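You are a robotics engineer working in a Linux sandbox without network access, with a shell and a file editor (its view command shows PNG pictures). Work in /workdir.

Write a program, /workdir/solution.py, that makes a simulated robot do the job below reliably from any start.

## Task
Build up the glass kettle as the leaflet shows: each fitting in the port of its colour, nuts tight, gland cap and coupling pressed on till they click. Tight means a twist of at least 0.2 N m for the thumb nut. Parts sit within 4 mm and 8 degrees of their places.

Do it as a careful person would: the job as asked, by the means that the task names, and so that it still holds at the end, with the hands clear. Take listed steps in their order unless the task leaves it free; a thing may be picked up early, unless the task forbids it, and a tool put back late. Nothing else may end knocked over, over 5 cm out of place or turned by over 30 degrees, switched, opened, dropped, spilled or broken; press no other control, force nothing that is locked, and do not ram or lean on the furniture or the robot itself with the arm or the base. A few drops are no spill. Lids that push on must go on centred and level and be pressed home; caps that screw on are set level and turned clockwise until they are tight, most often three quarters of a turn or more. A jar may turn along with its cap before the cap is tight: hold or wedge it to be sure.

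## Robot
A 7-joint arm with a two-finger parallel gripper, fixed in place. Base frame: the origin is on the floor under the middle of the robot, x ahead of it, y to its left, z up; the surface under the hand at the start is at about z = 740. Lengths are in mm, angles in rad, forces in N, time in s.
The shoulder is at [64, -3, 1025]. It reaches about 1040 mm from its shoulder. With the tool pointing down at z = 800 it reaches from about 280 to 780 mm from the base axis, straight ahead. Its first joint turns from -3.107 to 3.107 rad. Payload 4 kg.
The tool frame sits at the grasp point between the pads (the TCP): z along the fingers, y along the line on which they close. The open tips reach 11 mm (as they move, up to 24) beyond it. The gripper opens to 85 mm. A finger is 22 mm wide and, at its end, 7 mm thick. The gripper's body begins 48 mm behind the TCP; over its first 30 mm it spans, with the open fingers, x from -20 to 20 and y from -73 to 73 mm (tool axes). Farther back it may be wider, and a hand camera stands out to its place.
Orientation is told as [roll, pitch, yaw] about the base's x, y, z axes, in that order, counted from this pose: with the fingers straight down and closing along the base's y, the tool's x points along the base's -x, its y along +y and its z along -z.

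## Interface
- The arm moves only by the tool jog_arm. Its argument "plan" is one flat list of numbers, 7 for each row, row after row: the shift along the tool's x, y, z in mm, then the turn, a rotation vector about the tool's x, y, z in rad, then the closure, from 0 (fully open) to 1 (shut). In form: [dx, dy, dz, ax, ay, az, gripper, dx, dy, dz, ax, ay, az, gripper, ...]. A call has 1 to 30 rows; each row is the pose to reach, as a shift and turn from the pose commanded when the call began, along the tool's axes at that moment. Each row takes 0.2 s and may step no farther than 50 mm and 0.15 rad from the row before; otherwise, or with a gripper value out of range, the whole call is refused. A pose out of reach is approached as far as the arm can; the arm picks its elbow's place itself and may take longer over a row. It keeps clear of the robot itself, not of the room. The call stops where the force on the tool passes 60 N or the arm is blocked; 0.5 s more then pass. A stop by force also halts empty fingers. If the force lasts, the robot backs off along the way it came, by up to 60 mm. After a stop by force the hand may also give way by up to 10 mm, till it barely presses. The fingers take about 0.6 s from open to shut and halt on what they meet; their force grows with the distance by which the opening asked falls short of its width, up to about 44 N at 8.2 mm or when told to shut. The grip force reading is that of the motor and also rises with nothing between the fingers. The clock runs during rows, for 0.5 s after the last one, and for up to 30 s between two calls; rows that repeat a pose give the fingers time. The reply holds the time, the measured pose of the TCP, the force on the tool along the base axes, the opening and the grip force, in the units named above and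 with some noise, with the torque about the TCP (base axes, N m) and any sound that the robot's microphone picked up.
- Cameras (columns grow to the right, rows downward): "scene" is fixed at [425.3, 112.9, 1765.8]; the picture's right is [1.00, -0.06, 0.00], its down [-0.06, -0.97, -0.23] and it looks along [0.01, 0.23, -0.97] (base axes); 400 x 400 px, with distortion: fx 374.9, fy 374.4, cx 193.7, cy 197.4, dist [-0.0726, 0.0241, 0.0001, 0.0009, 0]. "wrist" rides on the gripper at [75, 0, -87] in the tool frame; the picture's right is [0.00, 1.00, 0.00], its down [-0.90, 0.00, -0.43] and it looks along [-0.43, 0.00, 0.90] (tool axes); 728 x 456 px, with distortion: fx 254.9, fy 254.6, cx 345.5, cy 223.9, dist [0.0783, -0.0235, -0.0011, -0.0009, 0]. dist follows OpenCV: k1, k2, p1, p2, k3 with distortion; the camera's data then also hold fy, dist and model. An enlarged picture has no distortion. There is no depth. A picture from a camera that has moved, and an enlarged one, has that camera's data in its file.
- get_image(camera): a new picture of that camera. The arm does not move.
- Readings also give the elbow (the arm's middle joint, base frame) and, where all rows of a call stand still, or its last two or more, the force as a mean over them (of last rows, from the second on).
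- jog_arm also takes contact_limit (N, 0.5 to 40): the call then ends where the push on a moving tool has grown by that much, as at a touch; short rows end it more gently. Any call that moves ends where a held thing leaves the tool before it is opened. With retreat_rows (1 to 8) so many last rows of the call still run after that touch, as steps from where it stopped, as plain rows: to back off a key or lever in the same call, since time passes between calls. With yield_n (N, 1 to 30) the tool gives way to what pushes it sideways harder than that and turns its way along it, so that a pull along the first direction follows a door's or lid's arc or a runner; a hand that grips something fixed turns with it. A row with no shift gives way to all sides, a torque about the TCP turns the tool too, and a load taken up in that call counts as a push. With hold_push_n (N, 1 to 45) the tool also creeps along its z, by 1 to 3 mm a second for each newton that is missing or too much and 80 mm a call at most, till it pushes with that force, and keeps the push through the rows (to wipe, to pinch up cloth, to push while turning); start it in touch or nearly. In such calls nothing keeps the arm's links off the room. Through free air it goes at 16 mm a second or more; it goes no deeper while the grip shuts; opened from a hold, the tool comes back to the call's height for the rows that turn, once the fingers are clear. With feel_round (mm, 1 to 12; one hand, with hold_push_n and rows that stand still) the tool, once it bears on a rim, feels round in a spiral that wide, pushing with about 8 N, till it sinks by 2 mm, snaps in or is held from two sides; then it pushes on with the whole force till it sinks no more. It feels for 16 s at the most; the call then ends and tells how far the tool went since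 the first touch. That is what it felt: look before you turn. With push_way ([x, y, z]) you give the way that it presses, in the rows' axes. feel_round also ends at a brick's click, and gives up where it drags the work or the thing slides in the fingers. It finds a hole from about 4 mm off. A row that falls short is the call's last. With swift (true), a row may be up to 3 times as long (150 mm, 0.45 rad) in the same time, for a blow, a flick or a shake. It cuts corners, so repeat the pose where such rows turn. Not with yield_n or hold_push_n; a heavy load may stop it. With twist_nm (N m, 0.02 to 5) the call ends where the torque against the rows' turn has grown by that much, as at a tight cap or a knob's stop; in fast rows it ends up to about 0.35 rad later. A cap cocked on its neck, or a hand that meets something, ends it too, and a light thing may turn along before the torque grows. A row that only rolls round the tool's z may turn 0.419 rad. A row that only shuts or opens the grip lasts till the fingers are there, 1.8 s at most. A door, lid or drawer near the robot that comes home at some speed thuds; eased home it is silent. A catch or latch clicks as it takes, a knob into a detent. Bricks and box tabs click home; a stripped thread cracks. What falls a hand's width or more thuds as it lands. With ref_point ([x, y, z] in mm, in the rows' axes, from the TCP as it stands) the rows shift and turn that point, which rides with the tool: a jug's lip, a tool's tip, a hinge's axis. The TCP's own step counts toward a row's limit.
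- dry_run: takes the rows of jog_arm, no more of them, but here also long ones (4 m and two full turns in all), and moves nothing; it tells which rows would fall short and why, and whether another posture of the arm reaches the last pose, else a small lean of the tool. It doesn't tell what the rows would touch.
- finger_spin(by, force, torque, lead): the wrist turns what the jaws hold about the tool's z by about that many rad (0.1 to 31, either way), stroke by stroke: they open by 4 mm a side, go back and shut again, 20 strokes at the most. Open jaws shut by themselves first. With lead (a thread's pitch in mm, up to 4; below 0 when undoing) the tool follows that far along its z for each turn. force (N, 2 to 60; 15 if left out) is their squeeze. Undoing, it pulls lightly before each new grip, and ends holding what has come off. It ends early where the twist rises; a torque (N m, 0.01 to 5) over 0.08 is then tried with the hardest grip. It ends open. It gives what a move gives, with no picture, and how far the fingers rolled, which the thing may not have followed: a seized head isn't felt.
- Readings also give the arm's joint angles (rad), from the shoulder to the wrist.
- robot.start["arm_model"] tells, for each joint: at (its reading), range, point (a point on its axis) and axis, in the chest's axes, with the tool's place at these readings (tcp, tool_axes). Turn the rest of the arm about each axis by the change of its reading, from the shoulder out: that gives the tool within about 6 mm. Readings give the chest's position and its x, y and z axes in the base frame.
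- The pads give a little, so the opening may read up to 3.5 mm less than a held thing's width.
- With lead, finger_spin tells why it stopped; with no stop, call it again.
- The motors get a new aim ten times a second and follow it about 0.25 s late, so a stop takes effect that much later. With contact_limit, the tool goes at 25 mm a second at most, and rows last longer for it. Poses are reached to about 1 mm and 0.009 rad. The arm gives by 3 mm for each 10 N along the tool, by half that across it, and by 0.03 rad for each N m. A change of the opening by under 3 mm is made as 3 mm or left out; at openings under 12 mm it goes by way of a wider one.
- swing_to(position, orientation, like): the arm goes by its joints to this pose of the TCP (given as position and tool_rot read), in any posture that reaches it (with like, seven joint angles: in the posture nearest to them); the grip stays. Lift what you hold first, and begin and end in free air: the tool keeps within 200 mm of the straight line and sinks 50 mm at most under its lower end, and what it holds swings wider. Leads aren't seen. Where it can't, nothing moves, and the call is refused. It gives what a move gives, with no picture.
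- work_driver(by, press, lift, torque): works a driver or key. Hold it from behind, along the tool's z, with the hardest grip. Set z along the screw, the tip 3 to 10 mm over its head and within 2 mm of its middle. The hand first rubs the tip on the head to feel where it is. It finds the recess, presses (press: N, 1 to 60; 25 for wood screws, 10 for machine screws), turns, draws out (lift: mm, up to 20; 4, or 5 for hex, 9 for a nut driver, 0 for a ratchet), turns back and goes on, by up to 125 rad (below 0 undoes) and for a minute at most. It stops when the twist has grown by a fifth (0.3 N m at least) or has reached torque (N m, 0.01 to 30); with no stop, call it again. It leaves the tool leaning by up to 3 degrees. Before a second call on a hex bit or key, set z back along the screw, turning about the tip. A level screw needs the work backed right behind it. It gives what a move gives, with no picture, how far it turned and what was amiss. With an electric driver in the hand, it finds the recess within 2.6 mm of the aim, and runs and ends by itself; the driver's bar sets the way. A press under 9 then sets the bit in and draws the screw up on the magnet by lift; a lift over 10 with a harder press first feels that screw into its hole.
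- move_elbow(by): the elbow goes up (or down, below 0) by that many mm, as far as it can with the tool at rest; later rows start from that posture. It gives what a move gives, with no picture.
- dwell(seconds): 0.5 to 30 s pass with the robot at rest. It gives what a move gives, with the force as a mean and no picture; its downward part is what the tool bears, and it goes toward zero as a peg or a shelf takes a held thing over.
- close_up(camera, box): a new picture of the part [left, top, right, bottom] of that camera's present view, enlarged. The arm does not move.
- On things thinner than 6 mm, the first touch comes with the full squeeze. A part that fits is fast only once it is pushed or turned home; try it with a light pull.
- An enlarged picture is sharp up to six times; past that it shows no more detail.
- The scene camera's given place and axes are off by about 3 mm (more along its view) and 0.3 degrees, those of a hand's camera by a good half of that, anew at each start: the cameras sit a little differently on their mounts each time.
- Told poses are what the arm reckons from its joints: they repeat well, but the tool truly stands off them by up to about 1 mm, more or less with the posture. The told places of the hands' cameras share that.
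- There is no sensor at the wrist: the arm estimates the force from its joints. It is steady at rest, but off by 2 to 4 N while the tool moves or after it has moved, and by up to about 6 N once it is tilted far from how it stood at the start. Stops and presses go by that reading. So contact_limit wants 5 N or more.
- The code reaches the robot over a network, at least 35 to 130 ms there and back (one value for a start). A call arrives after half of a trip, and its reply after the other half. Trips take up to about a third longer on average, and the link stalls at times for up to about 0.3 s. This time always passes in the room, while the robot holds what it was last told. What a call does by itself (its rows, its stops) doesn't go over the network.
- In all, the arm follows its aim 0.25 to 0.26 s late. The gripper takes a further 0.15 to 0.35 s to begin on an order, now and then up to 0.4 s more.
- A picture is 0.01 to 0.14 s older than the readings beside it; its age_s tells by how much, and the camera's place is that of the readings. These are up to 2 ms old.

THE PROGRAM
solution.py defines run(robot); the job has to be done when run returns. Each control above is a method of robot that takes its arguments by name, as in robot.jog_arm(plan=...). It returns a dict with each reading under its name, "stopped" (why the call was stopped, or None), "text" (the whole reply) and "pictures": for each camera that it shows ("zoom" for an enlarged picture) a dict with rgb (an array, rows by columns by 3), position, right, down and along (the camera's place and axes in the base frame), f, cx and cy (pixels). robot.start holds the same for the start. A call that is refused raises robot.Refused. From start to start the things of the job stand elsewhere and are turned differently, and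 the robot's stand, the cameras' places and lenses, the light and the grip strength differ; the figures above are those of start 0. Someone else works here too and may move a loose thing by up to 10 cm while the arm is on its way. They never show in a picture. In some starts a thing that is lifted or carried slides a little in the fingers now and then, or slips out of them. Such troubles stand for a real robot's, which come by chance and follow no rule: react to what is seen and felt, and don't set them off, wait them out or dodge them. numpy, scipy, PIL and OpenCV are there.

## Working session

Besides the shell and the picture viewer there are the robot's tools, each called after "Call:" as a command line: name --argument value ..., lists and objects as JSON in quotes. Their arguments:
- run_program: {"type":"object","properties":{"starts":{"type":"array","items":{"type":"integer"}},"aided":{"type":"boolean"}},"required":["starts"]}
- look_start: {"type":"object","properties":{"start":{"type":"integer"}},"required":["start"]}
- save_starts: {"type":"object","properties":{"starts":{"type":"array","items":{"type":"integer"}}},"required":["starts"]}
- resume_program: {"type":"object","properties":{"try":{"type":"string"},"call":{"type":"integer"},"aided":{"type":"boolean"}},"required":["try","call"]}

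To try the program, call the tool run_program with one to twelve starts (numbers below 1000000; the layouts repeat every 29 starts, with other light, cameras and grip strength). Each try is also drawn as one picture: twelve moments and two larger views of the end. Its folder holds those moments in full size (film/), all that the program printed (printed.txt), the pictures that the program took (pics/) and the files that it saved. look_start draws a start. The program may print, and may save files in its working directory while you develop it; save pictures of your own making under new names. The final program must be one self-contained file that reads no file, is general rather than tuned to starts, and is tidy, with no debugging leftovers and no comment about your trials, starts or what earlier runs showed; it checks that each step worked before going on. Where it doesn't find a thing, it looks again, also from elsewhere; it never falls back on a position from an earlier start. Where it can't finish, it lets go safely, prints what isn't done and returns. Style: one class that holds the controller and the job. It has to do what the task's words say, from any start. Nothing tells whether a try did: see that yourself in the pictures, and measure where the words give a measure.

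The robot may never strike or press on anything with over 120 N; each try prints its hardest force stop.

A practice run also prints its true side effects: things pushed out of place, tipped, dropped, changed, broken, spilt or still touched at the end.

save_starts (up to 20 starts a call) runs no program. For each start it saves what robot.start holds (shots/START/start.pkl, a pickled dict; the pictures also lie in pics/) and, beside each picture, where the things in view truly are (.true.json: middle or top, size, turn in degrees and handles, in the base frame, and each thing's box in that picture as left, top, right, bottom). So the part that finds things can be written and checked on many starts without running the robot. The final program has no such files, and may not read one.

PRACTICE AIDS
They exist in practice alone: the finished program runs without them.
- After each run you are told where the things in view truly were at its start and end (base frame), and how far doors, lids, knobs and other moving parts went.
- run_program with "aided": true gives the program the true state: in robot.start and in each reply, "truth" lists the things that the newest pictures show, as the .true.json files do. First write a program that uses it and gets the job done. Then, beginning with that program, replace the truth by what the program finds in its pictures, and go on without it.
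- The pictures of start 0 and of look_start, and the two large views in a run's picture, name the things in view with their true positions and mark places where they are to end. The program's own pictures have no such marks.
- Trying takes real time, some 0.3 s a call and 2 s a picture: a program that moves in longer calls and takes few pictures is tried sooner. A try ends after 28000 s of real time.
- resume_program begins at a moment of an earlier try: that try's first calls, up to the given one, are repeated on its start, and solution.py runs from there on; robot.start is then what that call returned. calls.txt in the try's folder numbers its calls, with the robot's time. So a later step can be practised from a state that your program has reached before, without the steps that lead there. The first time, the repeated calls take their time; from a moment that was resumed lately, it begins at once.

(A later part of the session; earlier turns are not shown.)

```bash
cd /workdir && cat dev/g_look.py
```

```text
    # ------------------------------------------------------------ finding and measuring

    def find_kettle(self):
        """Finds the kettle and learns from it how the hand's camera sits on its mount."""
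        pictures = self.robot.start["pictures"]
        views = [make_view(pictures["wrist"], self.gains, self.mount, OPEN)]
        for aside in (-0.9, 0.9, 0.0):
            scene = pictures["scene"]
            for centre in find_flange(views + [make_view(scene, balance_of([scene]))])[:2]:
                if self.calibrate(centre):
                    return
            self.travel((self.base + 400 * heading(aside) + (TABLE_Z + 380) * UP, tool_down(aside + np.pi)))
            pictures = self.robot.get_image(camera="scene")["pictures"]
            views.append(make_view(self.robot.get_image(camera="wrist")["pictures"]["wrist"], self.gains, self.mount, OPEN))
        raise RuntimeError("the kettle isn't to be found")

    def calibrate(self, centre):
        outward = azimuth(centre - self.base)
        over = self.easiest([(centre + 300 * UP, tool_down(outward + np.pi))])
        if not over:
            return False
        self.travel(over)
        views = [self.picture(centre + 100 * UP, 115)]
        pose = (centre, turn(UP * (outward - np.pi / 2)))
        pose = fit("kettle", pose, views, [10, 10, 0.5, 0.001, 0.001, 0.001], search=20, reach=3)[0]
        pose, support = max((fit("kettle", rolled(pose, angle), views, [1, 1, 0.5, 0.001, 0.001, 0.1], reach=4)
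                             for angle in np.radians(np.arange(-54, 60, 6))), key=lambda result: result[1])
        if support < 0.4:
            return False
        pose, views = (np.r_[pose[0][:2], TABLE_Z], pose[1]), []
        for roll in (0.0, -2.0, 2.0):
            over = (pose[0] + 270 * UP, tool_down(outward + np.pi + roll))
            self.travel(over)
            views.append(self.picture(pose[0] + 100 * UP, 105))
            self.rise(-90, settle=1)
            views.append(self.picture(pose[0] + 100 * UP, 95))
            self.rise(90)
        for reach in (5.0, 1.5):
            pose, support = fit("kettle", pose, views, [5, 5, 0.02, 0.003, 0.003, 0.03], reach=reach, mount=self.mount,
                                about=np.zeros(3))
        self.fitted["kettle"] = pose
        return support > 0.4

    def survey(self):
        """Looks over the whole bench for the loose parts and for what else stands there."""
        kettle, close, wide = self.fitted["kettle"], [], []
        for row, y in enumerate((-220, -50, 120)):
            for x in (-300, -100, 100, 300)[::(-1) ** row]:
                target = placed(kettle, [0.85 * x, 0.8 * y, 0])
                eye = placed(kettle, [x, y, 440]) + 45 * (self.setbacks > 0) * heading(2.4 * self.setbacks)
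                close += self.look_from(eye, target, 205, tiles=2)
                wide.append(self.picture(target, 2000))
        self.loose = {name: pose for name, pose in self.loose.items() if self.judge_in(name, pose, close)[0] > 0.65}
        self.identify(close, grid_round(placed(kettle, [0, -10, 0]), kettle[1], 420, 300, 2.5))
        grid = grid_round(kettle[0], kettle[1], 650, 450, 3.0)
        heights, bare = height_map(close + wide, grid, self.parts())
        self.scenery = points_of(heights, grid)
        ground = sum(level_maps(view, grid, 0) for view in wide)
        bare &= ground[..., MAT_MAP] > ground[..., BLUE_MAT_MAP]
        rows, columns = np.nonzero(ndimage.binary_erosion(bare, iterations=8)[::8, ::8])
        self.bare_spots = grid_points(grid, 8 * rows, 8 * columns, 0 * rows)

    def unseen(self):
        """The parts that are unaccounted for."""
        return [name for name in JOB if name not in self.fitted and name not in self.loose]

    def identify(self, views, grid, top=140.0):
        """Notes the unaccounted parts that the views show: first the plain ones, then ever fainter ones."""
        coarse, kettle = [halved(view) for view in views], self.fitted["kettle"]
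        wanted = [shape_of(name) for name in self.unseen()]
        marks = find_marks(coarse, grid, wanted + ["dial"] * ("thermometer" in wanted), np.arange(6.0, top, 6.0))
        found = {shape: [] for shape in MARKS if shape in wanted}
        for batch, bar in enumerate((0.85, 0.8, 0.75, 0.7, 0.65 - 0.03 * self.setbacks)):
            for shape in found:
                names = [name for name in self.unseen() if shape_of(name) == shape]
                known = self.parts("stirrer" if "stirrer" in self.fitted and shape in ("plate", "gland", "cap") else None)
                for pose in sightings(shape, marks, batch, coarse, kettle, known)[:len(names) + 5] if names else ():
                    merit, pose = self.judge_in(shape, pose, views)
                    found[shape].append((merit - 0.12 * self.misses_at(shape, pose), pose))
                for merit, pose in sorted(found[shape], key=lambda entry: -entry[0]):
                    mark = placed(pose, MARKS[shape][0] * UP)
                    if names and merit > bar and all(depth_in(*part, mark) < -1 for part in known):
                        self.loose[names.pop(0)] = pose
                        known.append((shape, pose))
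                        self.scenery = self.scenery[depth_in(shape, pose, self.scenery) < -12]

    def look_for(self, name):
        """Looks for a part round where it was last missed, and failing that all over the bench."""
        places = [point for missed, point in self.missed if missed == name]
        if places:
            centre, views = np.r_[places[-1][:2], TABLE_Z], []
            for angle in azimuth(centre - self.base) + np.pi / 4 * np.array([1, 3, 5, 7]) + 0.4 * len(places):
                views += self.look_from(centre + 110 * heading(angle) + 400 * UP, centre, 190, tiles=2)
            self.identify(views, grid_round(centre, np.eye(3), 190, 190, 2.5), 185.0)
        if name not in self.loose:
            self.survey()
        if name not in self.loose:
            raise LookupError(f"the {name} isn't to be found")

    def measure(self, name, pose, views, slack=4.0, sink=None, tilt=0.0005, roll=0.002, within=None):
        """The pose of a part that stands about here, and the share of its edges that the views bear out.

        The part may be off by slack across its axis and by sink along it; within names what it is a piece of.
        """
        shape, others = shape_of(name), self.parts(name, within)
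        if self.held:
            others.append((shape_of(self.held["name"]), compose(self.tool, self.held["pose"])))
        others = [other for other in others if np.linalg.norm(other[1][0] - pose[0]) < 250]
        spread = [slack, slack, sink or slack, tilt, tilt, roll]
        pose = fit(shape, pose, views, spread, search=1.5 * max(spread), reach=2.5, finest=1.0, others=others, axes=pose[1])[0]
        return fit(shape, pose, views, spread, reach=1.0, finest=0.5, others=others, axes=pose[1])

    def judge(self, name, pose, views):
        """How well the views bear out a loose part at about this pose (about 1 for a true one), and its measured pose."""
        shape, upright = shape_of(name), tilt_of(pose) < 0.1 and name != "ring"
        piece, rise = ("dial", DIAL_FOOT) if upright and shape == "thermometer" else (name, 0.0)
        start = above(standing(pose), rise) if upright else pose
        pose = self.measure(piece, start, views, 5.0, tilt=0.0005 if upright else 0.05, roll=0.05, within=name)[0]
        covers = [part for part in self.parts(name) if shape in SQUAT and part[0] in SLIM]
        merits = sorted(resemblance(shape_of(piece), pose, view, covers) for view in views)
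        merit = np.mean(merits[len(merits) > 2:]) / MARKS[shape_of(piece)][1]
        pose = above(pose, -rise)
        lowest, sight = lowest_point(shape, pose[0], pose[1][:, 2]), views[-1]["eye"] - middle_of(shape, pose)
        merit += 0.02 * min(lowest + 3, 0) - self.oddness(name, pose, lowest)
        return merit, (pose[0] - min(lowest + 1, 0) * sight / sight[2], pose[1])

    def oddness(self, name, pose, lowest):
        """How unlikely a pose is for a loose part: afloat, toppled, or far out among the things of other jobs."""
        shape, kettle, upright = shape_of(name), self.fitted["kettle"], tilt_of(pose) < 0.1
        if shape == "stirrer" and in_kettle(kettle, pose):
            return -0.2  # its colours tell little there
        afloat = min(lowest, cKDTree(self.surfaces(name)).query(placed(pose, surface_of(shape)))[0].min()) - 5
        oddness = (0.012 if shape in SQUAT else 0.003) * np.clip(afloat, 0, 15 if upright or shape in SQUAT else 50)
        if shape not in SLIM + ("ring",):
            oddness += (0.1 if self.tried else 0.2) * (not upright) + 0.002 * max(np.linalg.norm((pose[0] - kettle[0])[:2]) - 350, 0)
        return oddness

    def judge_in(self, name, pose, views):
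        """Judges a loose part by those of many wide views that show it best."""
        shape = shape_of(name)
        chosen = views_of(middle_of(shape, pose), views, self.fitted["kettle"], 4)
        if len(chosen) < 2:
            return 0.0, pose
        return self.judge(name, pose, [cut_out(view, placed(pose, surface_of(shape)), 20) for view in chosen])

    def measure_loose(self, name, views):
        """Measures a loose part closely; raises LookupError if the views don't show it where it was."""
        shape, pose = shape_of(name), self.loose[name]
        upended = (placed(pose, length_of(shape) * UP), pose[1] * [1, -1, -1])
        doubtful = shape in SQUAT and any(shape_of(other) == shape for other, _ in self.missed)
        sideways = heading(azimuth(pose[1][:, 2]) + np.pi / 2)
        rolled_off = [(pose[0] + way * sideways, pose[1]) for way in (-22, -11, 11, 22) if tilt_of(pose) > 1]
        for starts in filter(len, ((pose, upended)[:1 + doubtful], rolled_off)):
            merit, pose = max((self.judge(name, start, views) for start in starts), key=lambda result: result[0])
            merit = min(merit, self.judge(name, pose, views[-1:])[0] + 0.25)
            if merit >= max(0.7 - 0.1 * self.misses_at(shape, pose), 0.5):
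                self.loose[name] = pose
                return
        self.miss(name)
        raise LookupError(f"the {name} isn't where it was")

    def miss(self, name):
        self.missed.append((name, middle_of(shape_of(name), self.loose.pop(name))))

    def misses_at(self, shape, pose):
        """How often a part of this shape has been sought in vain at about this pose."""
        return sum(shape_of(name) == shape and np.linalg.norm(point - middle_of(shape, pose)) < 15
                   for name, point in self.missed)

    def shift_kettle(self, name, pose):
        """Moves the records of all that is fitted along with one piece, which was found at this pose."""
        old = self.fitted[name]
        spin = turn(UP * turn_of(pose[1] @ old[1].T)[2] * (name in ("kettle", "plate")))
        motion = ((pose[0] - spin @ old[0]) * [1, 1, 0], spin)
        self.fitted = {other: compose(motion, at) for other, at in self.fitted.items()}

    def follow_kettle(self):
        """Looks where the kettle has been pushed to."""
        name = "plate" if "plate" in self.fitted else "kettle"
        pose = self.fitted[name]
        for slack, angles in ((60.0, np.linspace(-0.5, 0.5, 9)), (8.0, (0.0,))):
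            views = self.look_down_on(placed(pose, surface_of("ring") + 100 * UP * (name == "kettle")), 30 + slack)
            pose, support = max((self.measure(name, rolled(pose, angle), views, slack, 0.3, roll=0.1, within="kettle")
                                 for angle in angles), key=lambda result: result[1])
        if support > 0.3:
            self.shift_kettle(name, pose)

    def measure_shaft(self, views, slack, sink=0.05):
        """Notes how the stirrer leans, from the top of its shaft; returns the top's pose and its support."""
        stirrer = self.fitted["stirrer"]
        top, support = self.measure("shaft", (placed(stirrer, SHAFT_FOOT * UP), stirrer[1]), views, slack, sink,
                                    within="stirrer")
        if support > 0.35:
            self.fitted["stirrer"] = (stirrer[0], frame(top[0] - stirrer[0]))
        return top, support

    def measure_held(self):
        """Notes how the part lies in the fingers, from a new picture."""
        shape, pose = shape_of(self.held["name"]), compose(self.tool, self.held["pose"])
        points = placed(pose, surface_of(shape))
        view = self.picture(np.vstack([points, pose[0] - 15 * UP]), 20, tiles=1 + (shape == "stirrer"))
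        pose, pads = compose(self.tool, self.held["pose"]), placed(self.tool, UP * (finger_reach(self.width) - 8))
        about, closing = placed(inverse(pose), pads), self.tool[1][:, 1]

        def fit_from(start, spread, depth_axis):
            for search, reach, finest in ((2.5, 1.5, 0.8), (0.0, 0.8, 0.4)):
                start, support = fit(shape, start, [view], spread, search, reach, finest, about=about,
                                     axes=frame(depth_axis, closing))
            return start, support

        swing = 0.01 if shape in SLIM + ("ring", "plate") else 0.001
        sight = np.cross(closing, np.cross(middle_of(shape, pose) - view["eye"], closing))
        best, support = fit_from(pose, [0.3, 1.2, 0.03, swing, 0.001, 0.001], sight)
        doubtful = shape in ("stirrer", "pocket") or support < 0.35 or np.linalg.norm(placed(best, about) - pads) > 1.8
        support += 0.02 if doubtful else 0.25
        down = unit(np.cross(closing, np.cross(-UP, closing)))
        spread = [0.3, 2.0 if shape in SLIM else 0.05, 2.0, 0.05, 0.001, 0.001]
        for drop, angle in itertools.product((0, 4, 8, 12, 17), np.linspace(-0.36, 0.36, 13)):
            axes = turn(angle * closing) @ pose[1]
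            slid, slid_support = fit_from((pads + drop * down - axes @ about, axes), spread, down)
            slid_support -= 0.003 * np.linalg.norm(placed(slid, about) - pads)
            slid_support -= 0.35 * angle_between(slid[1][:, 2], pose[1][:, 2]) * (shape != "stirrer")
            if slid_support > support:
                best, support = slid, slid_support
        if shape == "plate":  # it can turn about its own axis
            best, support = max((fit_from(rolled(best, angle), [0.3, 0.5, 0.5, 0.01, 0.001, 0.03], best[1][:, 2])
                                 for angle in np.linspace(-0.2, 0.2, 11)), key=lambda result: result[1])
        if support < 0.2:
            raise LookupError(f"the {self.held['name']} lies askew in the fingers")
        self.held["pose"] = compose(inverse(self.tool), best)
```

```bash
cd /workdir && cat dev/e_scenery.py dev/b_models.py
```

```text
# ---------------------------------------------------------------- the other things on the bench

LEVELS = np.arange(0.0, 290.0, 6.0)
UNSEEN_HEIGHT = 280.0


def silhouettes(view, parts, margin=3.0):
    """Mask of the pixels that these parts cover."""
    mask = np.zeros(view["rgb"].shape[:2], np.uint8)
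    circle = heading(np.arange(24) * np.pi / 12)
    for shape, pose in parts:
        faces = body_of(shape)
        faces[:, [2, 4]] += margin + 5 * (shape in ("funnel", "condenser"))
        for x, y, r0, h0, r1, h1, _ in faces:
            rims = np.vstack([[x, y, h0 - margin] + r0 * circle, [x, y, h1 + margin] + r1 * circle])
            pixels = np.clip(project(view, placed(pose, rims))[0], -2e4, 2e4)
            cv2.fillConvexPoly(mask, cv2.convexHull(pixels.astype(np.int32)), 1)
    return mask


def height_map(views, grid, parts):
    """How high things other than the known parts stand.

    Nothing stands where a view sees past onto the mat; below that, a thing's top is where the views agree best.
    Returns the heights and where the mat lies bare.
    """
    evidence = []
    for view in views:
        maps = colour_maps(dict(view))
        mat = (maps[..., MAT_MAP].astype(int) + maps[..., BLUE_MAT_MAP] > 150).astype(np.uint8)
        mat = cv2.erode(cv2.morphologyEx(mat, cv2.MORPH_CLOSE, np.ones((3, 3))), np.ones((3, 3)))
        telling = open_part(view) * (1 - silhouettes(view, parts))
        grey = cv2.GaussianBlur(np.log(view["rgb"] @ view["gains"] / 60 + 1), (0, 0), view["f"] / 220)
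        evidence.append(np.uint8(70 * np.dstack([open_part(view), telling, mat * telling, grey * telling]) + 0.5))
    heights = np.zeros(grid[2][::-1], np.float32)
    covered, least = np.ones(heights.shape, bool), np.full(heights.shape, np.inf)
    for level in LEVELS:
        layers = np.stack([rectify(view, image, grid, level) for view, image in zip(views, evidence)])
        seen, telling, mat, grey = layers.transpose(3, 0, 1, 2) / np.float32(70)
        count = telling.sum(0)
        covered &= mat.sum(0) < 0.6 + 0.1 * count
        if level == 0:
            front = ndimage.median_filter(ndimage.binary_opening(~covered, np.ones((5, 5))).argmax(0), 61)
            bench = np.arange(len(heights))[:, None] >= front
            bare = ~covered & bench
            covered &= count > 0.25 * seen.sum(0)
            heights[seen.sum(0) < 1.5] = UNSEEN_HEIGHT
        spread = np.abs(grey - telling * grey.sum(0) / (count + 1e-3)).sum(0)
        discord = ((cv2.GaussianBlur(spread, (0, 0), 4) + 0.03)
                   / (cv2.GaussianBlur(np.maximum(count - 1, 0), (0, 0), 4) + 0.1) - level / 1e4)
        better = covered & (discord < least) & (count > 1.5)
        heights[better], least[better] = level, discord[better]
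    return ndimage.grey_opening(ndimage.median_filter(heights, 3) * bench, (2, 2)), bare


def points_of(heights, grid):
    """Points on the tops and the walls of a height map."""
    rows, columns = np.indices(heights.shape)
    lowest = ndimage.minimum_filter(heights, 3)
    points = []
    for drop in np.arange(0, LEVELS[-1], 18):
        wall = (heights - drop > lowest) & ((drop == 0) | ((rows + columns) % 3 == 0))
        taken = wall | ((heights > 0) & (drop == 0) & (rows % 5 == 0) & (columns % 5 == 0))
        points.append(grid_points(grid, rows[taken], columns[taken], heights[taken] - drop - 3))
    return np.vstack(points)


# ---------------------------------------------------------------- the job and its grips

# In the leaflet's order: what takes the part, its foot's place there, and three heights above that place:
# where its way in begins, below which it is safely in, and where it first meets resistance.
JOB = {
    "ring": ("kettle", (0, 0, 100), 24, 3, 2),
    "stirrer": ("kettle", (0, 0, 26), 90, 8, 0),
    "plate": ("kettle", (0, 0, 112), 94, 4, 0),
    "nut 1": ("kettle", STUDS[0] + 122 * UP, 18, 11, 7.5),
    "nut 2": ("kettle", STUDS[1] + 122 * UP, 18, 11, 7.5),
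    "nut 3": ("kettle", STUDS[2] + 122 * UP, 18, 11, 7.5),
    "gland": ("plate", (0, 0, 22.5), 71.5, 13, 0),
    "cap": ("gland", (0, 0, 37), 34.5, 12, 7),
    "coupling": ("stirrer", (0, 0, 166), 15, 11, 7.5),
    "pocket": ("plate", PORTS[RED] - 42 * UP, 68, 15, 0),
    "thermometer": ("pocket", (0, 0, 12), 72, 40, 0),
    "funnel": ("plate", PORTS[YELLOW] - 8 * UP, 34, 15, 0),
    "stopper": ("funnel", (0, 0, 115), 14, 9, 0),
    "condenser": ("plate", PORTS[BLUE] + 4 * UP, 22, 15, 0),
    "nozzle": ("condenser", (0, 0, 112), 14, 9, 0),
}
NUTS = ("nut 1", "nut 2", "nut 3")
SNAPPING = ("cap", "coupling")
PLUGS = ("gland", "stopper", "nozzle")
SLIM = ("stirrer", "pocket", "thermometer", "funnel", "condenser")
SQUAT = ("nut", "cap", "coupling")
THREAD_PITCH = 1.25

# Sections that the pads may take: lowest and highest point, radius, and the drawback of holding there.
# Those with a drawback over 1 only serve to fetch a part from beside something.
SECTIONS = {
    "ring": ((2, 12, 8, 0),),
    "stirrer": ((140, 178, 5, 0), (110, 150, 5, 0), (80, 120, 5, 0), (50, 90, 5, 0.2)),
    "plate": ((26, 44, 13.4, 0),),
    "nut": ((2, 17, 12.7, 0),),
    "gland": ((21, 37, 13, 0),),
    "cap": ((0, 13, 13, 0),),
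    "coupling": ((3, 22, 11, 0),),
    "pocket": ((68, 84, 12, 0), (49, 65, 9, 0.6), (14, 42, 4.5, 1.2)),
    "thermometer": ((78, 90, 17, 0), (25, 60, 2.5, 0.6)),
    "funnel": ((72, 103, 17, 0.1), (111, 129, 12, 0), (34, 43, 12, 1.2)),
    "stopper": ((14, 28, 11, 0),),
    "condenser": ((107, 126, 12, 0), (52, 78, 16, 0.6), (22, 31, 12, 1.2)),
    "nozzle": ((14, 27, 11, 0),),
}


def on_pads(points, width):
    """Which points in the tool frame lie safely between the pads."""
    behind_tip = finger_reach(width) - points[:, 2]
    return (np.abs(points[:, 0]) <= 11) & (behind_tip >= 2.5) & (behind_tip <= 38)


def footings(shape, section, lean, axis, outward):
    """Places in the tool frame for the foot of a part that is held by a section, each with its drawback."""
    low, high, radius = section
    tip, slim = finger_reach(2 * radius) * UP, shape in SLIM
    corner, feet = np.array([11 * np.sign(outward[0]), 0, 0]), []
    if lean < (1.6 if slim else 0.8):
        feet += [(tip + np.sin(lean) * (10 * outward - 11 * axis) - (low + rise) * axis, 0.0) for rise in (1.5, 3.5, 5.5)]
    if lean == 0 and shape not in ("ring", "plate"):  # off the pads' middle, to keep the hand from something
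        feet += [(tip + aside * outward - (low + 2.5) * axis, 0.7) for aside in (-7, 7)]
    for bite in ((6, 8, 10, 14, 20) if slim else (radius - 2.7, radius + 1)) if lean > (0.3 if slim else 0.6) else ():
        line = tip - corner + bite * outward + np.arange(-40, 40)[:, None] * axis
        middle = line[on_pads(line, 2 * radius)].mean(0)
        places = [(low + high) / 2 + rise for rise in (0, 3.5)]
        if not slim and abs(lean - np.pi / 2) > 0.1:  # the fingers just clear what the part stands on
            places.append((low + 1.0 if lean < 1 else length_of(shape) - 2.7) - (tip + corner - middle) @ axis)
        feet += [(middle - place * axis, 3 / bite - 0.15) for place in places]
    return feet


@lru_cache(maxsize=None)
def grips_of(shape):
    """Ways to hold a shape, each with its drawback, the tool's pose on it, the width and the tool's lean to it.

    A grip that hides the part from the camera or covers its foot is unfit to bring it to its seat.
    """
    grips, slim = [], shape in SLIM
    leans = np.radians((0, 15, 30, 45, 90, 135) + ((60, 75) if slim else (180,)))
    for (low, high, radius, flaw), lean, side in itertools.product(SECTIONS[shape], leans, (1, -1)):
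        width, axis = 2 * radius, np.array([-side * np.sin(lean), 0, -np.cos(lean)])
        outward = np.array([side * np.cos(lean), 0, -np.sin(lean)])
        for foot, shallow in footings(shape, (low, high, radius), lean, axis, outward) if lean or side > 0 else ():
            touch = on_pads(foot + np.arange(low, high)[:, None] * axis, width).sum()
            part = (foot + [0, 52 * (shape == "ring"), 0], frame(axis, outward))
            free = shape == "ring" or gap_between(hand_boxes(width + 1), placed(part, surface_of(shape))) > 0
            if free and touch >= (5 if slim else 3):
                drawback = flaw + shallow + 5 / min(touch, 18) + (0.4 if slim else 1.0) * lean + 0.3 * (side < 0)
                if shape == "stirrer":  # it is heavy enough to sag in the fingers
                    overhang = abs((finger_reach(width) * UP - foot) @ axis - 82)
                    drawback += overhang * np.sin(lean) * (0.01 + 0.1 * shallow)
                grips.append({"drawback": drawback, "tool": inverse(part), "width": width, "lean": lean,
                              "unfit": flaw > 1 or side < 0 and lean > 0.3 and slim})
    for side in (1, -1) if shape in SQUAT + PLUGS else ():  # by its two ends, to fetch it from beside something
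        width, axis = length_of(shape), np.array([0.0, side, 0.0])
        foot = (finger_reach(width) - SECTIONS[shape][0][2] + 2.7) * UP - axis * width / 2
        grips.append({"drawback": 2.5, "tool": inverse((foot, frame(axis, -UP))), "width": width, "lean": np.pi / 2,
                      "unfit": True})
    return grips


def resting_pose(shape, middle, direction, stance):
    """How a part rests on the bench: upright (1), upside down (-1) or lying (0) with its top towards a direction."""
    axes = stance * UP[None] if stance else unit(heading(direction) + np.linspace(-0.3, 0.3, 61)[:, None] * UP)
    feet = np.r_[middle[:2], TABLE_Z] - axes * length_of(shape) / 2
    lowest = lowest_point(shape, feet, axes)
    return feet[lowest.argmax()] - lowest.max() * UP, frame(axes[lowest.argmax()], UP + heading(direction) / 9)


def standing(pose):
    """The pose set exactly upright."""
    return pose[0], frame(UP, pose[1][:, 0])


def tilt_of(pose):
    return angle_between(pose[1][:, 2], UP)


def above(pose, height):
    return pose[0] + height * UP, pose[1]


def rolled(pose, angle):
    return pose[0], pose[1] @ turn(UP * angle)


# ---------------------------------------------------------------- the parts and the hand

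RED, YELLOW, BLUE, GREEN, BLACK, HOLE, WHITE, STEEL, MIRROR, GLASS, COIL, BLADES, AIR = range(13)

DIAL_FOOT, SHAFT_FOOT = 79.5, 165.0
STUDS = 72.0 * heading(np.radians([90.0, 210.0, 330.0]))
PORTS = dict(zip((RED, YELLOW, BLUE), 37.0 * heading(np.radians([270.0, 30.0, 150.0]))))


def solid(*outline, at=(0.0, 0.0)):
    """Faces (x, y, r0, h0, r1, h1, material) of a solid of revolution.

    The outline lists radius and height, and the material wherever it changes.
    """
    faces, material = [], None
    for a, b in zip(outline, outline[1:]):
        material = a[2] if len(a) > 2 else material
        faces.append((at[0], at[1], a[0], a[1], b[0], b[1] + 0.01 * (a[1] == b[1]), material))
    return faces


SHAPES = {name: np.array(faces, float) for name, faces in {
    "kettle": solid((83, 89.3, BLACK), (83, 95.3), (55.5, 95.3))
    + solid((61.5, 96, GLASS), (61.5, 104), (49.7, 104), (49.7, 92))
    + solid((11, 29, WHITE), (11, 41), (8.3, 41), (5.4, 38), (5.4, 29))
    + sum((solid((4, 95.3, STEEL), (4, 139), (3, 140, WHITE), (0, 140), at=p) for p in STUDS), []),
    "stud": solid((4, 0, STEEL), (4, 17), (3, 18, WHITE), (0, 18)),
    "shaft": solid((5, 0, STEEL), (5, 9), (2.5, 15, WHITE), (0, 15)),
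    "dial": solid((17, 0, MIRROR), (17, 9.5), (16, 10.5, WHITE), (1.8, 10.5, HOLE), (0, 10.5)),
    "ring": solid((44, 0, RED), (60, 0), (60, 12), (44, 12), (44, 0)),
    "stirrer": solid((0, 0, STEEL), (3.5, 0), (5, 1.5), (5, 18, WHITE), (9, 18, BLADES), (9, 19), (25, 19),
                     (25, 35), (9, 35), (9, 36, WHITE), (5, 36, STEEL), (5, 174), (2.5, 180), (0, 180)),
    "plate": solid((0, 0, BLACK), (61, 0), (61, 10), (13.4, 10, MIRROR), (13.4, 44, WHITE), (10.7, 44, STEEL),
                   (9.4, 42.8, HOLE), (9.4, 0))
    + sum((solid((4.8, 0, BLACK), (11, 0), (11, 10), (4.8, 10, HOLE), (4.8, 0), (0, 0), at=p)
           for p in STUDS), [])
    + sum((solid((13.4, 10, colour), (13.4, 26), (10.7, 26), (9.4, 24.8), (9.4, 10.1, HOLE), (0, 10.1), at=p)
           for colour, p in PORTS.items()), []),
    "nut": solid((4.1, 0, WHITE), (8, 0, MIRROR), (8, 5, WHITE), (12.4, 5, MIRROR), (12.4, 17, WHITE),
                 (4.1, 17, HOLE), (4.1, 0)),
    "gland": solid((5.4, 0, WHITE), (7.5, 0), (9, 2), (9, 21), (13, 21), (13, 37), (8.6, 37), (8.6, 45),
                   (7.7, 46), (5.4, 46, HOLE), (5.4, 0)),
    "cap": solid((9, 0, BLACK), (13, 0), (13, 13), (12, 14), (5.3, 14, HOLE), (5.3, 10), (9, 10), (9, 0)),
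    "coupling": solid((5.2, 15, HOLE), (5.2, 0, GREEN), (10, 0), (11, 1), (11, 21), (10, 22), (0, 22)),
    "pocket": solid((0, 0, STEEL), (2.5, 0), (4.5, 2.7), (4.5, 46), (7, 46), (9, 49), (9, 68, RED), (12, 68),
                    (12, 84), (5.7, 84), (2.9, 81, HOLE), (2.9, 70), (0, 70)),
    "thermometer": solid((0, 0, STEEL), (0.7, 0), (2.5, 4), (2.5, 72), (8, 72), (8, 78), (15.5, 78), (17, 79.5),
                         (17, 89), (16, 90, WHITE), (1.8, 90, BLACK), (0, 90)),
    "funnel": solid((0, 0, GLASS), (2.5, 0), (4, 12), (7, 12), (9, 15), (9, 34, YELLOW), (12, 34), (12, 43),
                    (6, 43, GLASS), (6, 60), (17, 72), (17, 103), (12, 111), (12, 129, WHITE), (8.3, 129, GLASS),
                    (8.3, 111))
    + sum((solid((17.3, h - 0.4, YELLOW), (17.3, h + 0.8)) for h in (78, 86, 94, 102)), []),
    "stopper": solid((0, 0, YELLOW), (5.5, 0), (7, 2), (7, 14), (11, 14), (11, 28), (9.5, 30), (0, 30)),
    "condenser": solid((6, 0, GLASS), (7, 0), (9, 3), (9, 22, BLUE), (12, 22), (12, 31), (8, 31, GLASS),
                       (16, 38, COIL), (16, 102, GLASS), (12, 107), (12, 126, WHITE), (8.3, 126, GLASS),
                       (8.3, 107)),
    "nozzle": solid((2, 0, BLUE), (5.5, 0), (7, 2), (7, 14), (11, 14), (11, 27), (9.2, 29), (4.7, 29),
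                    (4.7, 45.5), (3, 49), (2, 49, HOLE), (2, 0)),
}.items()}


def shape_of(name):
    return name.split()[0]


def length_of(shape):
    return round(SHAPES[shape][:, [3, 5]].max(), 1)


def finger_reach(width):
    """How far the finger tips stand beyond the TCP at an opening."""
    return np.sqrt(57.5 ** 2 - (width / 2 - 5.7) ** 2) - 33.0


def hand_boxes(width):
    """The fingers, palm, camera and wrist as boxes (low corner, high corner) in the tool frame."""
    w, tip, boxes = width / 2, finger_reach(width), []
    for half, thick, near, far in ((11, 8, 0, 38), (8, 14.5, 5, 38), (14, 25, 38, 47), (19.5, 32, 47, 75)):
        boxes += [((-half, w, tip - far), (half, w + thick, tip - near)),
                  ((-half, -w - thick, tip - far), (half, -w, tip - near))]
    knuckles = 61 + 0.145 * width
    return np.array(boxes + [((-15.5, -knuckles, -84), (15.5, knuckles, -48)), ((-20, -46, -104), (20, 46, -48)),
                             ((-37, -37, -260), (37, 37, -103)), ((-53.5, -17, -120), (-30, 17, -81)),
                             ((38, -14, -125), (98, 14, -81)), ((35, -48, -168), (79, 48, -138)),
                             ((-58, -58, -365), (58, 58, -250))], float)


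def sight_boxes(width):
    """What of the hand stands in its own camera's view."""
    return np.vstack([hand_boxes(width)[:8], [((-20, -73, -104), (20, 73, -54.5))]])


def body_of(shape):
    """The faces of a shape, for the kettle with a wall round its stand."""
    return np.vstack([SHAPES[shape]] + [(0, 0, 83, 0, 83, 89, GLASS)] * (shape == "kettle"))


@lru_cache(maxsize=None)
def surface_of(shape):
    """Points a few mm apart all over a shape."""
    points = []
    for x, y, r0, h0, r1, h1, _ in body_of(shape):
        for share in np.linspace(0, 1, int(np.hypot(r1 - r0, h1 - h0) / 6) + 2):
            r, h = r0 + share * (r1 - r0), h0 + share * (h1 - h0)
            count = 4 * int(np.clip(r, 2, 5 + r / 5))
            points.append([x, y, h] + r * heading(np.arange(count) * 2 * np.pi / count))
    return np.unique(np.vstack(points).round(1), axis=0)


def box_of(shape):
    return np.array([(surface_of(shape).min(0), surface_of(shape).max(0))])


def gaps_between(boxes, points):
    """How far each point lies from the nearest of some boxes; below zero within one."""
    return np.maximum(boxes[:, 0] - points[:, None], points[:, None] - boxes[:, 1]).max(-1).min(-1)


def gap_between(boxes, points, cap=40.0):
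    near = ((points > boxes[:, 0].min(0) - cap) & (points < boxes[:, 1].max(0) + cap)).all(1)
    return gaps_between(boxes, points[near]).min(initial=cap)


def height_of(pose, boxes):
    """How far boxes at a pose keep above the table."""
    return pose[0][2] + (boxes * pose[1][2]).min(1).sum(-1).min() - TABLE_Z


def clearance(pose, boxes, points, floor):
    return min(gap_between(boxes, (points - pose[0]) @ pose[1]), height_of(pose, boxes) - floor)
```

```bash
cd /workdir && cat dev/f_arm.py
```

```text
class KettleBuilder:
    """The arm's controller and the job."""

    def __init__(self, robot):
        self.robot = robot
        start = robot.start
        model, chest = start["arm_model"], np.array(start["chest position"])
        self.zero = np.array(model["at"])
        self.limits = np.array(model["range"])
        self.joint_points = np.array(model["point"]) + chest
        self.joint_axes = unit(model["axis"])
        self.zero_tool = (np.array(model["tcp"]) + chest, np.array(model["tool_axes"]).T)
        self.base = self.joint_points[0] * [1, 1, 0]
        self.lens = start["pictures"]["wrist"]
        self.gains = balance_of([self.lens])
        self.mount = np.zeros(6)
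        self.opening = OPEN
        self.held = None
        self.loose = {}
        self.fitted = {}
        self.missed = []
        self.moved = []
        self.tried = []
        self.leeway = 0.0
        self.setbacks = 0
        self.strayed = False
        self.clicked = False
        self.random = np.random.default_rng(0)
        self.scenery = np.zeros((0, 3))
        self.touched = np.zeros((0, 3))
        self.bare_spots = np.zeros((0, 3))
        self.note(start)

    # ------------------------------------------------------------ the arm

    def note(self, reply):
        """Takes in the readings of a reply; raises LookupError if the held part is gone."""
        self.tool = (np.array(reply["position"], float),
                     Rotation.from_euler("xyz", reply["tool_rot"]).as_matrix() @ TOOL_DOWN)
        self.joints = np.array(reply["joint angles"])
        self.width, self.force = reply["width"], np.array(reply["contact_force"])
        self.clicked |= any(sound in str(reply.get("heard")) for sound in ("snap", "click"))
        if self.held and ("left the tool" in (reply["stopped"] or "") or self.width < self.held["width"] - 4.5):
            name, self.held = self.held["name"], None
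            self.missed.append((name, self.tool[0]))
            raise LookupError(f"the {name} slipped out of the fingers")
        return reply

    def jog(self, rows, **options):
        """Runs rows of shifts and turns; raises LookupError if the hand runs into something unawares."""
        closure = float(np.clip(1 - self.opening / OPEN, 0, 1))
        reply = self.note(self.robot.jog_arm(plan=[float(x) for row in rows for x in (*row, closure)], **options))
        jammed = np.linalg.norm(self.force) > 25 or any(word in (reply["stopped"] or "") for word in ("force", "blocked"))
        if jammed and not options and np.any(rows):
            self.strayed = True
            raise LookupError("the hand ran into something")
        return reply

    def forward(self, joints):
        """Tool poses, and the joints' points and axes, for rows of joint angles."""
        count = len(joints)
        shift, rotation = np.zeros((count, 3)), np.tile(np.eye(3), (count, 1, 1))
        points, axes = [], []
        for k, (point, axis) in enumerate(zip(self.joint_points, self.joint_axes)):
            points.append(shift + rotation @ point)
            axes.append(rotation @ axis)
            rotation = rotation @ turn(np.outer(joints[:, k] - self.zero[k], axis))
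            shift = points[-1] - rotation @ point
        return shift + rotation @ self.zero_tool[0], rotation @ self.zero_tool[1], np.stack(points, 1), np.stack(axes, 1)

    def solve(self, positions, rotations, joints, rounds=25):
        """Joint angles for tool poses, from a guess whose elbow swivel is kept, and how far they keep from trouble."""
        joints = np.array(joints, float)
        for _ in range(rounds):
            at, turned, points, axes = self.forward(joints)
            error = np.hstack([(positions - at) / 300, turn_of(rotations @ turned.transpose(0, 2, 1))])
            if np.abs(error).max() < 5e-4:
                break
            columns = np.concatenate([np.cross(axes, at[:, None] - points) / 300, axes], -1)
            columns[:, 2] = 0
            step = columns @ np.linalg.solve(columns.transpose(0, 2, 1) @ columns + 1e-3 * np.eye(6), error[..., None])
            joints += step[..., 0] / np.maximum(1, np.abs(step).max(1) / 0.6)
        margin = np.minimum(joints - self.limits[:, 0], self.limits[:, 1] - joints).min(1)
        margin = np.minimum.reduce([margin, joints[:, 3] - 0.2, joints[:, 5] - 0.1, joints[:, 1] + 0.7])
        return joints, np.where(np.abs(error).max(1) < 3e-3, margin, -1.0)

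    def postures(self, tools):
        """The elbow-up posture for each tool pose, and how awkward it is (infinite where there is none)."""
        positions, rotations = (np.array([tool[k] for tool in tools]) for k in (0, 1))
        guess = np.tile([0.0, 0.5, 0.0, 1.4, 0.0, 1.2, 0.0], (len(tools), 1))
        guess[:, 0] = azimuth((positions - WRIST_LENGTH * rotations[:, :, 2] - self.base).T)
        guess[:, 6] = wrap(azimuth(rotations[:, :, 0].T) - guess[:, 0])
        joints = self.solve(positions, rotations, guess)[0]
        flipped = wrap(joints[:, 5]) < 0
        joints[flipped] = (joints[flipped] + [0, 0, 0, 0, np.pi, 0, np.pi]) * [1, 1, 1, 1, 1, -1, 1]
        joints, margin = self.solve(positions, rotations, wrap(joints), 6)
        return joints, np.where(margin > 0.08, 4 * np.maximum(0.4 - margin, 0) + 0.1 * np.abs(joints[:, 4]), np.inf)

    def follow(self, tools, step=45.0, settle=0, **options):
        """Takes the tool through these poses; returns the last reply."""
        path = [self.tool]
        for position, rotation in tools:
            last_position, last_rotation = path[-1]
            swing = turn_of(rotation @ last_rotation.T)
            count = int(max(np.linalg.norm(position - last_position) / step, np.linalg.norm(swing) / 0.135)) + 1
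            path += [(last_position + (position - last_position) * k / count, turn(swing * k / count) @ last_rotation)
                     for k in range(1, count + 1)]
        path = path[1:] + path[-1:] * settle
        reference = self.tool
        while True:
            rows, path = path[:30], path[30:]
            shifts = [compose(inverse(reference), pose) for pose in rows]
            reply = self.jog([(*shift, *turn_of(rotation)) for shift, rotation in shifts], **options)
            if reply["stopped"] or not path:
                return reply
            reference = rows[-1]

    def move(self, tool, **options):
        return self.follow([tool], **options)

    def rise(self, height, **options):
        return self.move(above(self.tool, height), **options)

    def set_opening(self, opening):
        self.opening = float(np.clip(opening, 0, OPEN))
        return self.jog(np.zeros((1, 6)))

    def roll(self, angle, advance=0.0, **options):
        """Turns the hand about its own axis, clockwise as seen from the wrist, and moves it along that axis."""
        shares = np.linspace(0, 1, int(abs(angle) / 0.4) + 2)[1:]
        return self.jog(np.outer(shares, (0, 0, advance, 0, 0, angle)), **options)

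    def swing(self, tool, joints):
        try:
            self.note(self.robot.swing_to(
                position=tool[0].tolist(), like=joints.tolist(),
                orientation=Rotation.from_matrix(tool[1] @ TOOL_DOWN).as_euler("xyz").tolist()))
        except self.robot.Refused:
            return False
        return True

    def joint_path(self, first, last):
        """Tool poses along a straight line between two postures, spaced to fit the arm's rows."""
        positions, rotations = self.forward(np.linspace(first, last, 200))[:2]
        effort = np.maximum(np.linalg.norm(np.diff(positions, axis=0), axis=1) / 42,
                            np.linalg.norm(turn_of(rotations[1:] @ rotations[:-1].transpose(0, 2, 1)), axis=1) / 0.115)
        effort = np.r_[0, np.cumsum(effort)]
        picks = np.searchsorted(effort, np.linspace(0, effort[-1], int(effort[-1]) + 2)[1:-1])
        return [(positions[k], rotations[k]) for k in picks]

    def parts(self, *but):
        """Shapes and poses of the kettle and of the parts that aren't in the hand."""
        return [(shape_of(name), pose) for name, pose in {**self.fitted, **self.loose}.items() if name not in but]

    def surfaces(self, *but):
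        return np.vstack([np.zeros((0, 3))] + [placed(pose, surface_of(shape)) for shape, pose in self.parts(*but)])

    def obstacles(self, *but):
        return np.vstack([self.scenery, self.surfaces(*but)])

    def room_at(self, tool, points, floor=0.0):
        """How far the hand and what it holds would keep from these points and from a level above the table."""
        bodies = [(tool, hand_boxes(self.opening + 9))]
        if self.held:
            bodies.append((compose(tool, self.held["pose"]), box_of(shape_of(self.held["name"]))))
        return min(clearance(pose, boxes, points, floor) for pose, boxes in bodies)

    def drawn_in(self, tool):
        """The pose, and copies of it that lie ever nearer to the middle of the arm's reach."""
        outward = (tool[0] - WRIST_LENGTH * tool[1][:, 2] - self.base) * [1, 1, 0]
        pull = unit(outward) * np.sign(450 - np.linalg.norm(outward))
        return [(tool[0] + distance * pull, tool[1]) for distance in range(0, 300, 20)]

    def within_reach(self, tool):
        """The nearest pose at the same height that the arm can take, and the posture for it."""
        tools = self.drawn_in(tool)
        joints, costs = self.postures(tools)
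        if not np.isfinite(costs).any():
            raise LookupError("a pose is out of reach")
        nearest = np.isfinite(costs).argmax()
        return tools[nearest], joints[nearest]

    def raised(self, tool, joints, height):
        """A pose that the arm reaches at some height over a tool pose, or as nearly over it as can be."""
        tools = self.drawn_in(above(tool, max(height - tool[0][2], 0)))
        postures, margin = self.solve(*(np.array(entries) for entries in zip(*tools)), np.tile(joints, (len(tools), 1)))
        best = np.argmax(margin > 0.03)
        if margin[best] > 0.03:
            return tools[best], postures[best]
        joints = postures[margin.argmax()] if margin.max() > -1 else joints
        joints = np.clip(joints, self.limits[:, 0] + 0.05, self.limits[:, 1] - 0.05)
        return tuple(entry[0] for entry in self.forward(joints[None])[:2]), joints

    def travel(self, tool):
        """Takes the hand to a pose, over everything that stands in its way."""
        joints, points, routes = self.within_reach(tool)[1], self.obstacles(), []
        floor = 115.0 * (np.linalg.norm((tool[0] - self.tool[0])[:2]) > 90)
        for height in np.arange(min(self.tool[0][2], tool[0][2], TABLE_Z + 550), TABLE_Z + 600, 35):
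            (first, start), (last, end) = self.raised(self.tool, self.joints, height), self.raised(tool, joints, height)
            path = [first] + self.joint_path(start, end) + [last]
            routes.append((min(self.room_at(pose, points, floor) for pose in path), path, start, end))
            if routes[-1][0] > 25:
                break
        path, start, end = max(routes, key=lambda route: route[0])[1:]
        first, last = path[0], path[-1]
        if np.abs(end - start).max() < 0.5:
            return self.follow(path + [tool], settle=1)
        self.move(first)
        line = unit(last[0] - first[0])
        stray = max(np.linalg.norm(np.cross(pose[0] - first[0], line)) for pose in path)
        if stray > 180 or not self.swing(last, end):
            self.follow(path[1:])
            if np.abs(self.joints - end).max() > 0.3:
                self.swing(last, end)
        return self.move(tool, settle=1)

    def easiest(self, tools, room=10.0):
        """Of these tool poses, the one with room round it that the arm takes most easily."""
        if not tools:
            return None
        joints, cost = self.postures(tools)
        cost += 0.25 * np.abs(joints - self.joints).max(1)
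        points = self.obstacles()
        return next((tools[k] for k in np.argsort(cost)
                     if np.isfinite(cost[k]) and self.room_at(tools[k], points) > room), None)

    # ------------------------------------------------------------ the camera

    def camera_at(self, tool):
        eye, axes = compose(tool, (CAMERA_AT, camera_axes()))
        return {"eye": eye, "axes": axes, "f": self.lens["f"], "centre": np.array([self.lens["cx"], self.lens["cy"]])}

    def picture(self, points, border=0.0, tiles=1):
        """An enlarged picture from the hand's camera that shows these points and so many mm round them."""
        pixels, depth = project(self.camera_at(self.tool), np.atleast_2d(points))
        size = np.array(self.lens["rgb"].shape[1::-1], float)
        pad = (border * self.lens["f"] / depth)[:, None]
        low, high = (pixels - pad).min(0), (pixels + pad).max(0)
        half = size / 2 * np.clip(((high - low) / size).max(), 1 / 6, 1)
        corner, tile = np.clip((low + high) / 2, half, size - half) - half, 2 * half / tiles
        pictures = []
        for place in itertools.product(range(tiles), repeat=2):
            box = np.clip(corner + tile * np.add(place, [[-0.02], [1.02]]), 0, size).round().astype(int)
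            pictures.append(self.robot.close_up(camera="wrist", box=box.ravel().tolist())["pictures"]["zoom"])
        return make_view(joined(pictures) if tiles > 1 else pictures[0], self.gains, self.mount, self.width)

    def viewpoints(self, eye, target):
        """Tool poses that put the camera at eye and see the target clear of the fingers."""
        sight = unit(target - eye)
        tools = []
        for yaw in np.arange(16) * np.pi / 8:
            for clear in (0.2, 0.45):
                rotation = frame(sight, -heading(yaw)) @ turn([0, CAMERA_LEAN - clear, 0])
                if rotation[2, 2] < -0.45:
                    tools.append((eye - rotation @ CAMERA_AT, rotation))
        return tools

    def look_from(self, eye, target, border, tiles=1):
        """A picture of a target from an eye point, or from as near to it as the arm gets."""
        outward = unit((eye - self.base) * [1, 1, 0])
        for pull in np.arange(0, 300, 35) * np.sign(520 - (eye - self.base) @ outward):
            tool = self.easiest(self.viewpoints(eye + pull * outward, target), room=30)
            if tool:
                self.travel(tool)
                return [self.picture(target, border, tiles)]
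        return []

    def step_aside(self, tool, sides=(0, np.pi)):
        """Takes the hand to a little above and aside of a pose, for another line of sight."""
        sideways = azimuth(tool[1][:, 1])
        for height in (40, 90, 140):
            for swerves in ((0,), (0.8, -0.8, 1.5, -1.5)):
                places = [70 * heading(sideways + side + swerve) + height * UP for side in sides for swerve in swerves]
                aside = self.easiest([(tool[0] + place, tool[1]) for place in places], 20)
                if aside:
                    return self.travel(aside)

    def views_round(self, tool, points, border, both_sides=False):
        """Pictures from a little aside of a tool pose and from the pose itself, where the hand stays."""
        views = [self.picture(points, border) for sides in ([(0,), (np.pi,)] if both_sides else [(0, np.pi)])
                 if self.step_aside(tool, sides)]
        self.travel(tool)
        return views + [self.picture(points, border)]

    def look_down_on(self, points, border, both_sides=False):
        """Pictures of something on the kettle, with the hand upright and all it holds clear of what is fitted."""
        points = np.atleast_2d(points)
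        top = max(placed(pose, UP * length_of(shape_of(name)))[2] for name, pose in self.fitted.items())
        reach = placed(self.held["pose"], surface_of(shape_of(self.held["name"])))[:, 2].max() if self.held else 0.0
        over = np.r_[points.mean(0)[:2], max(top + 30 + max(reach, 20), points[:, 2].max() + 85)]
        tool = (over, tool_down(azimuth(over - self.base) + np.pi))
        return self.views_round(self.within_reach(tool)[0], points, border, both_sides)
```

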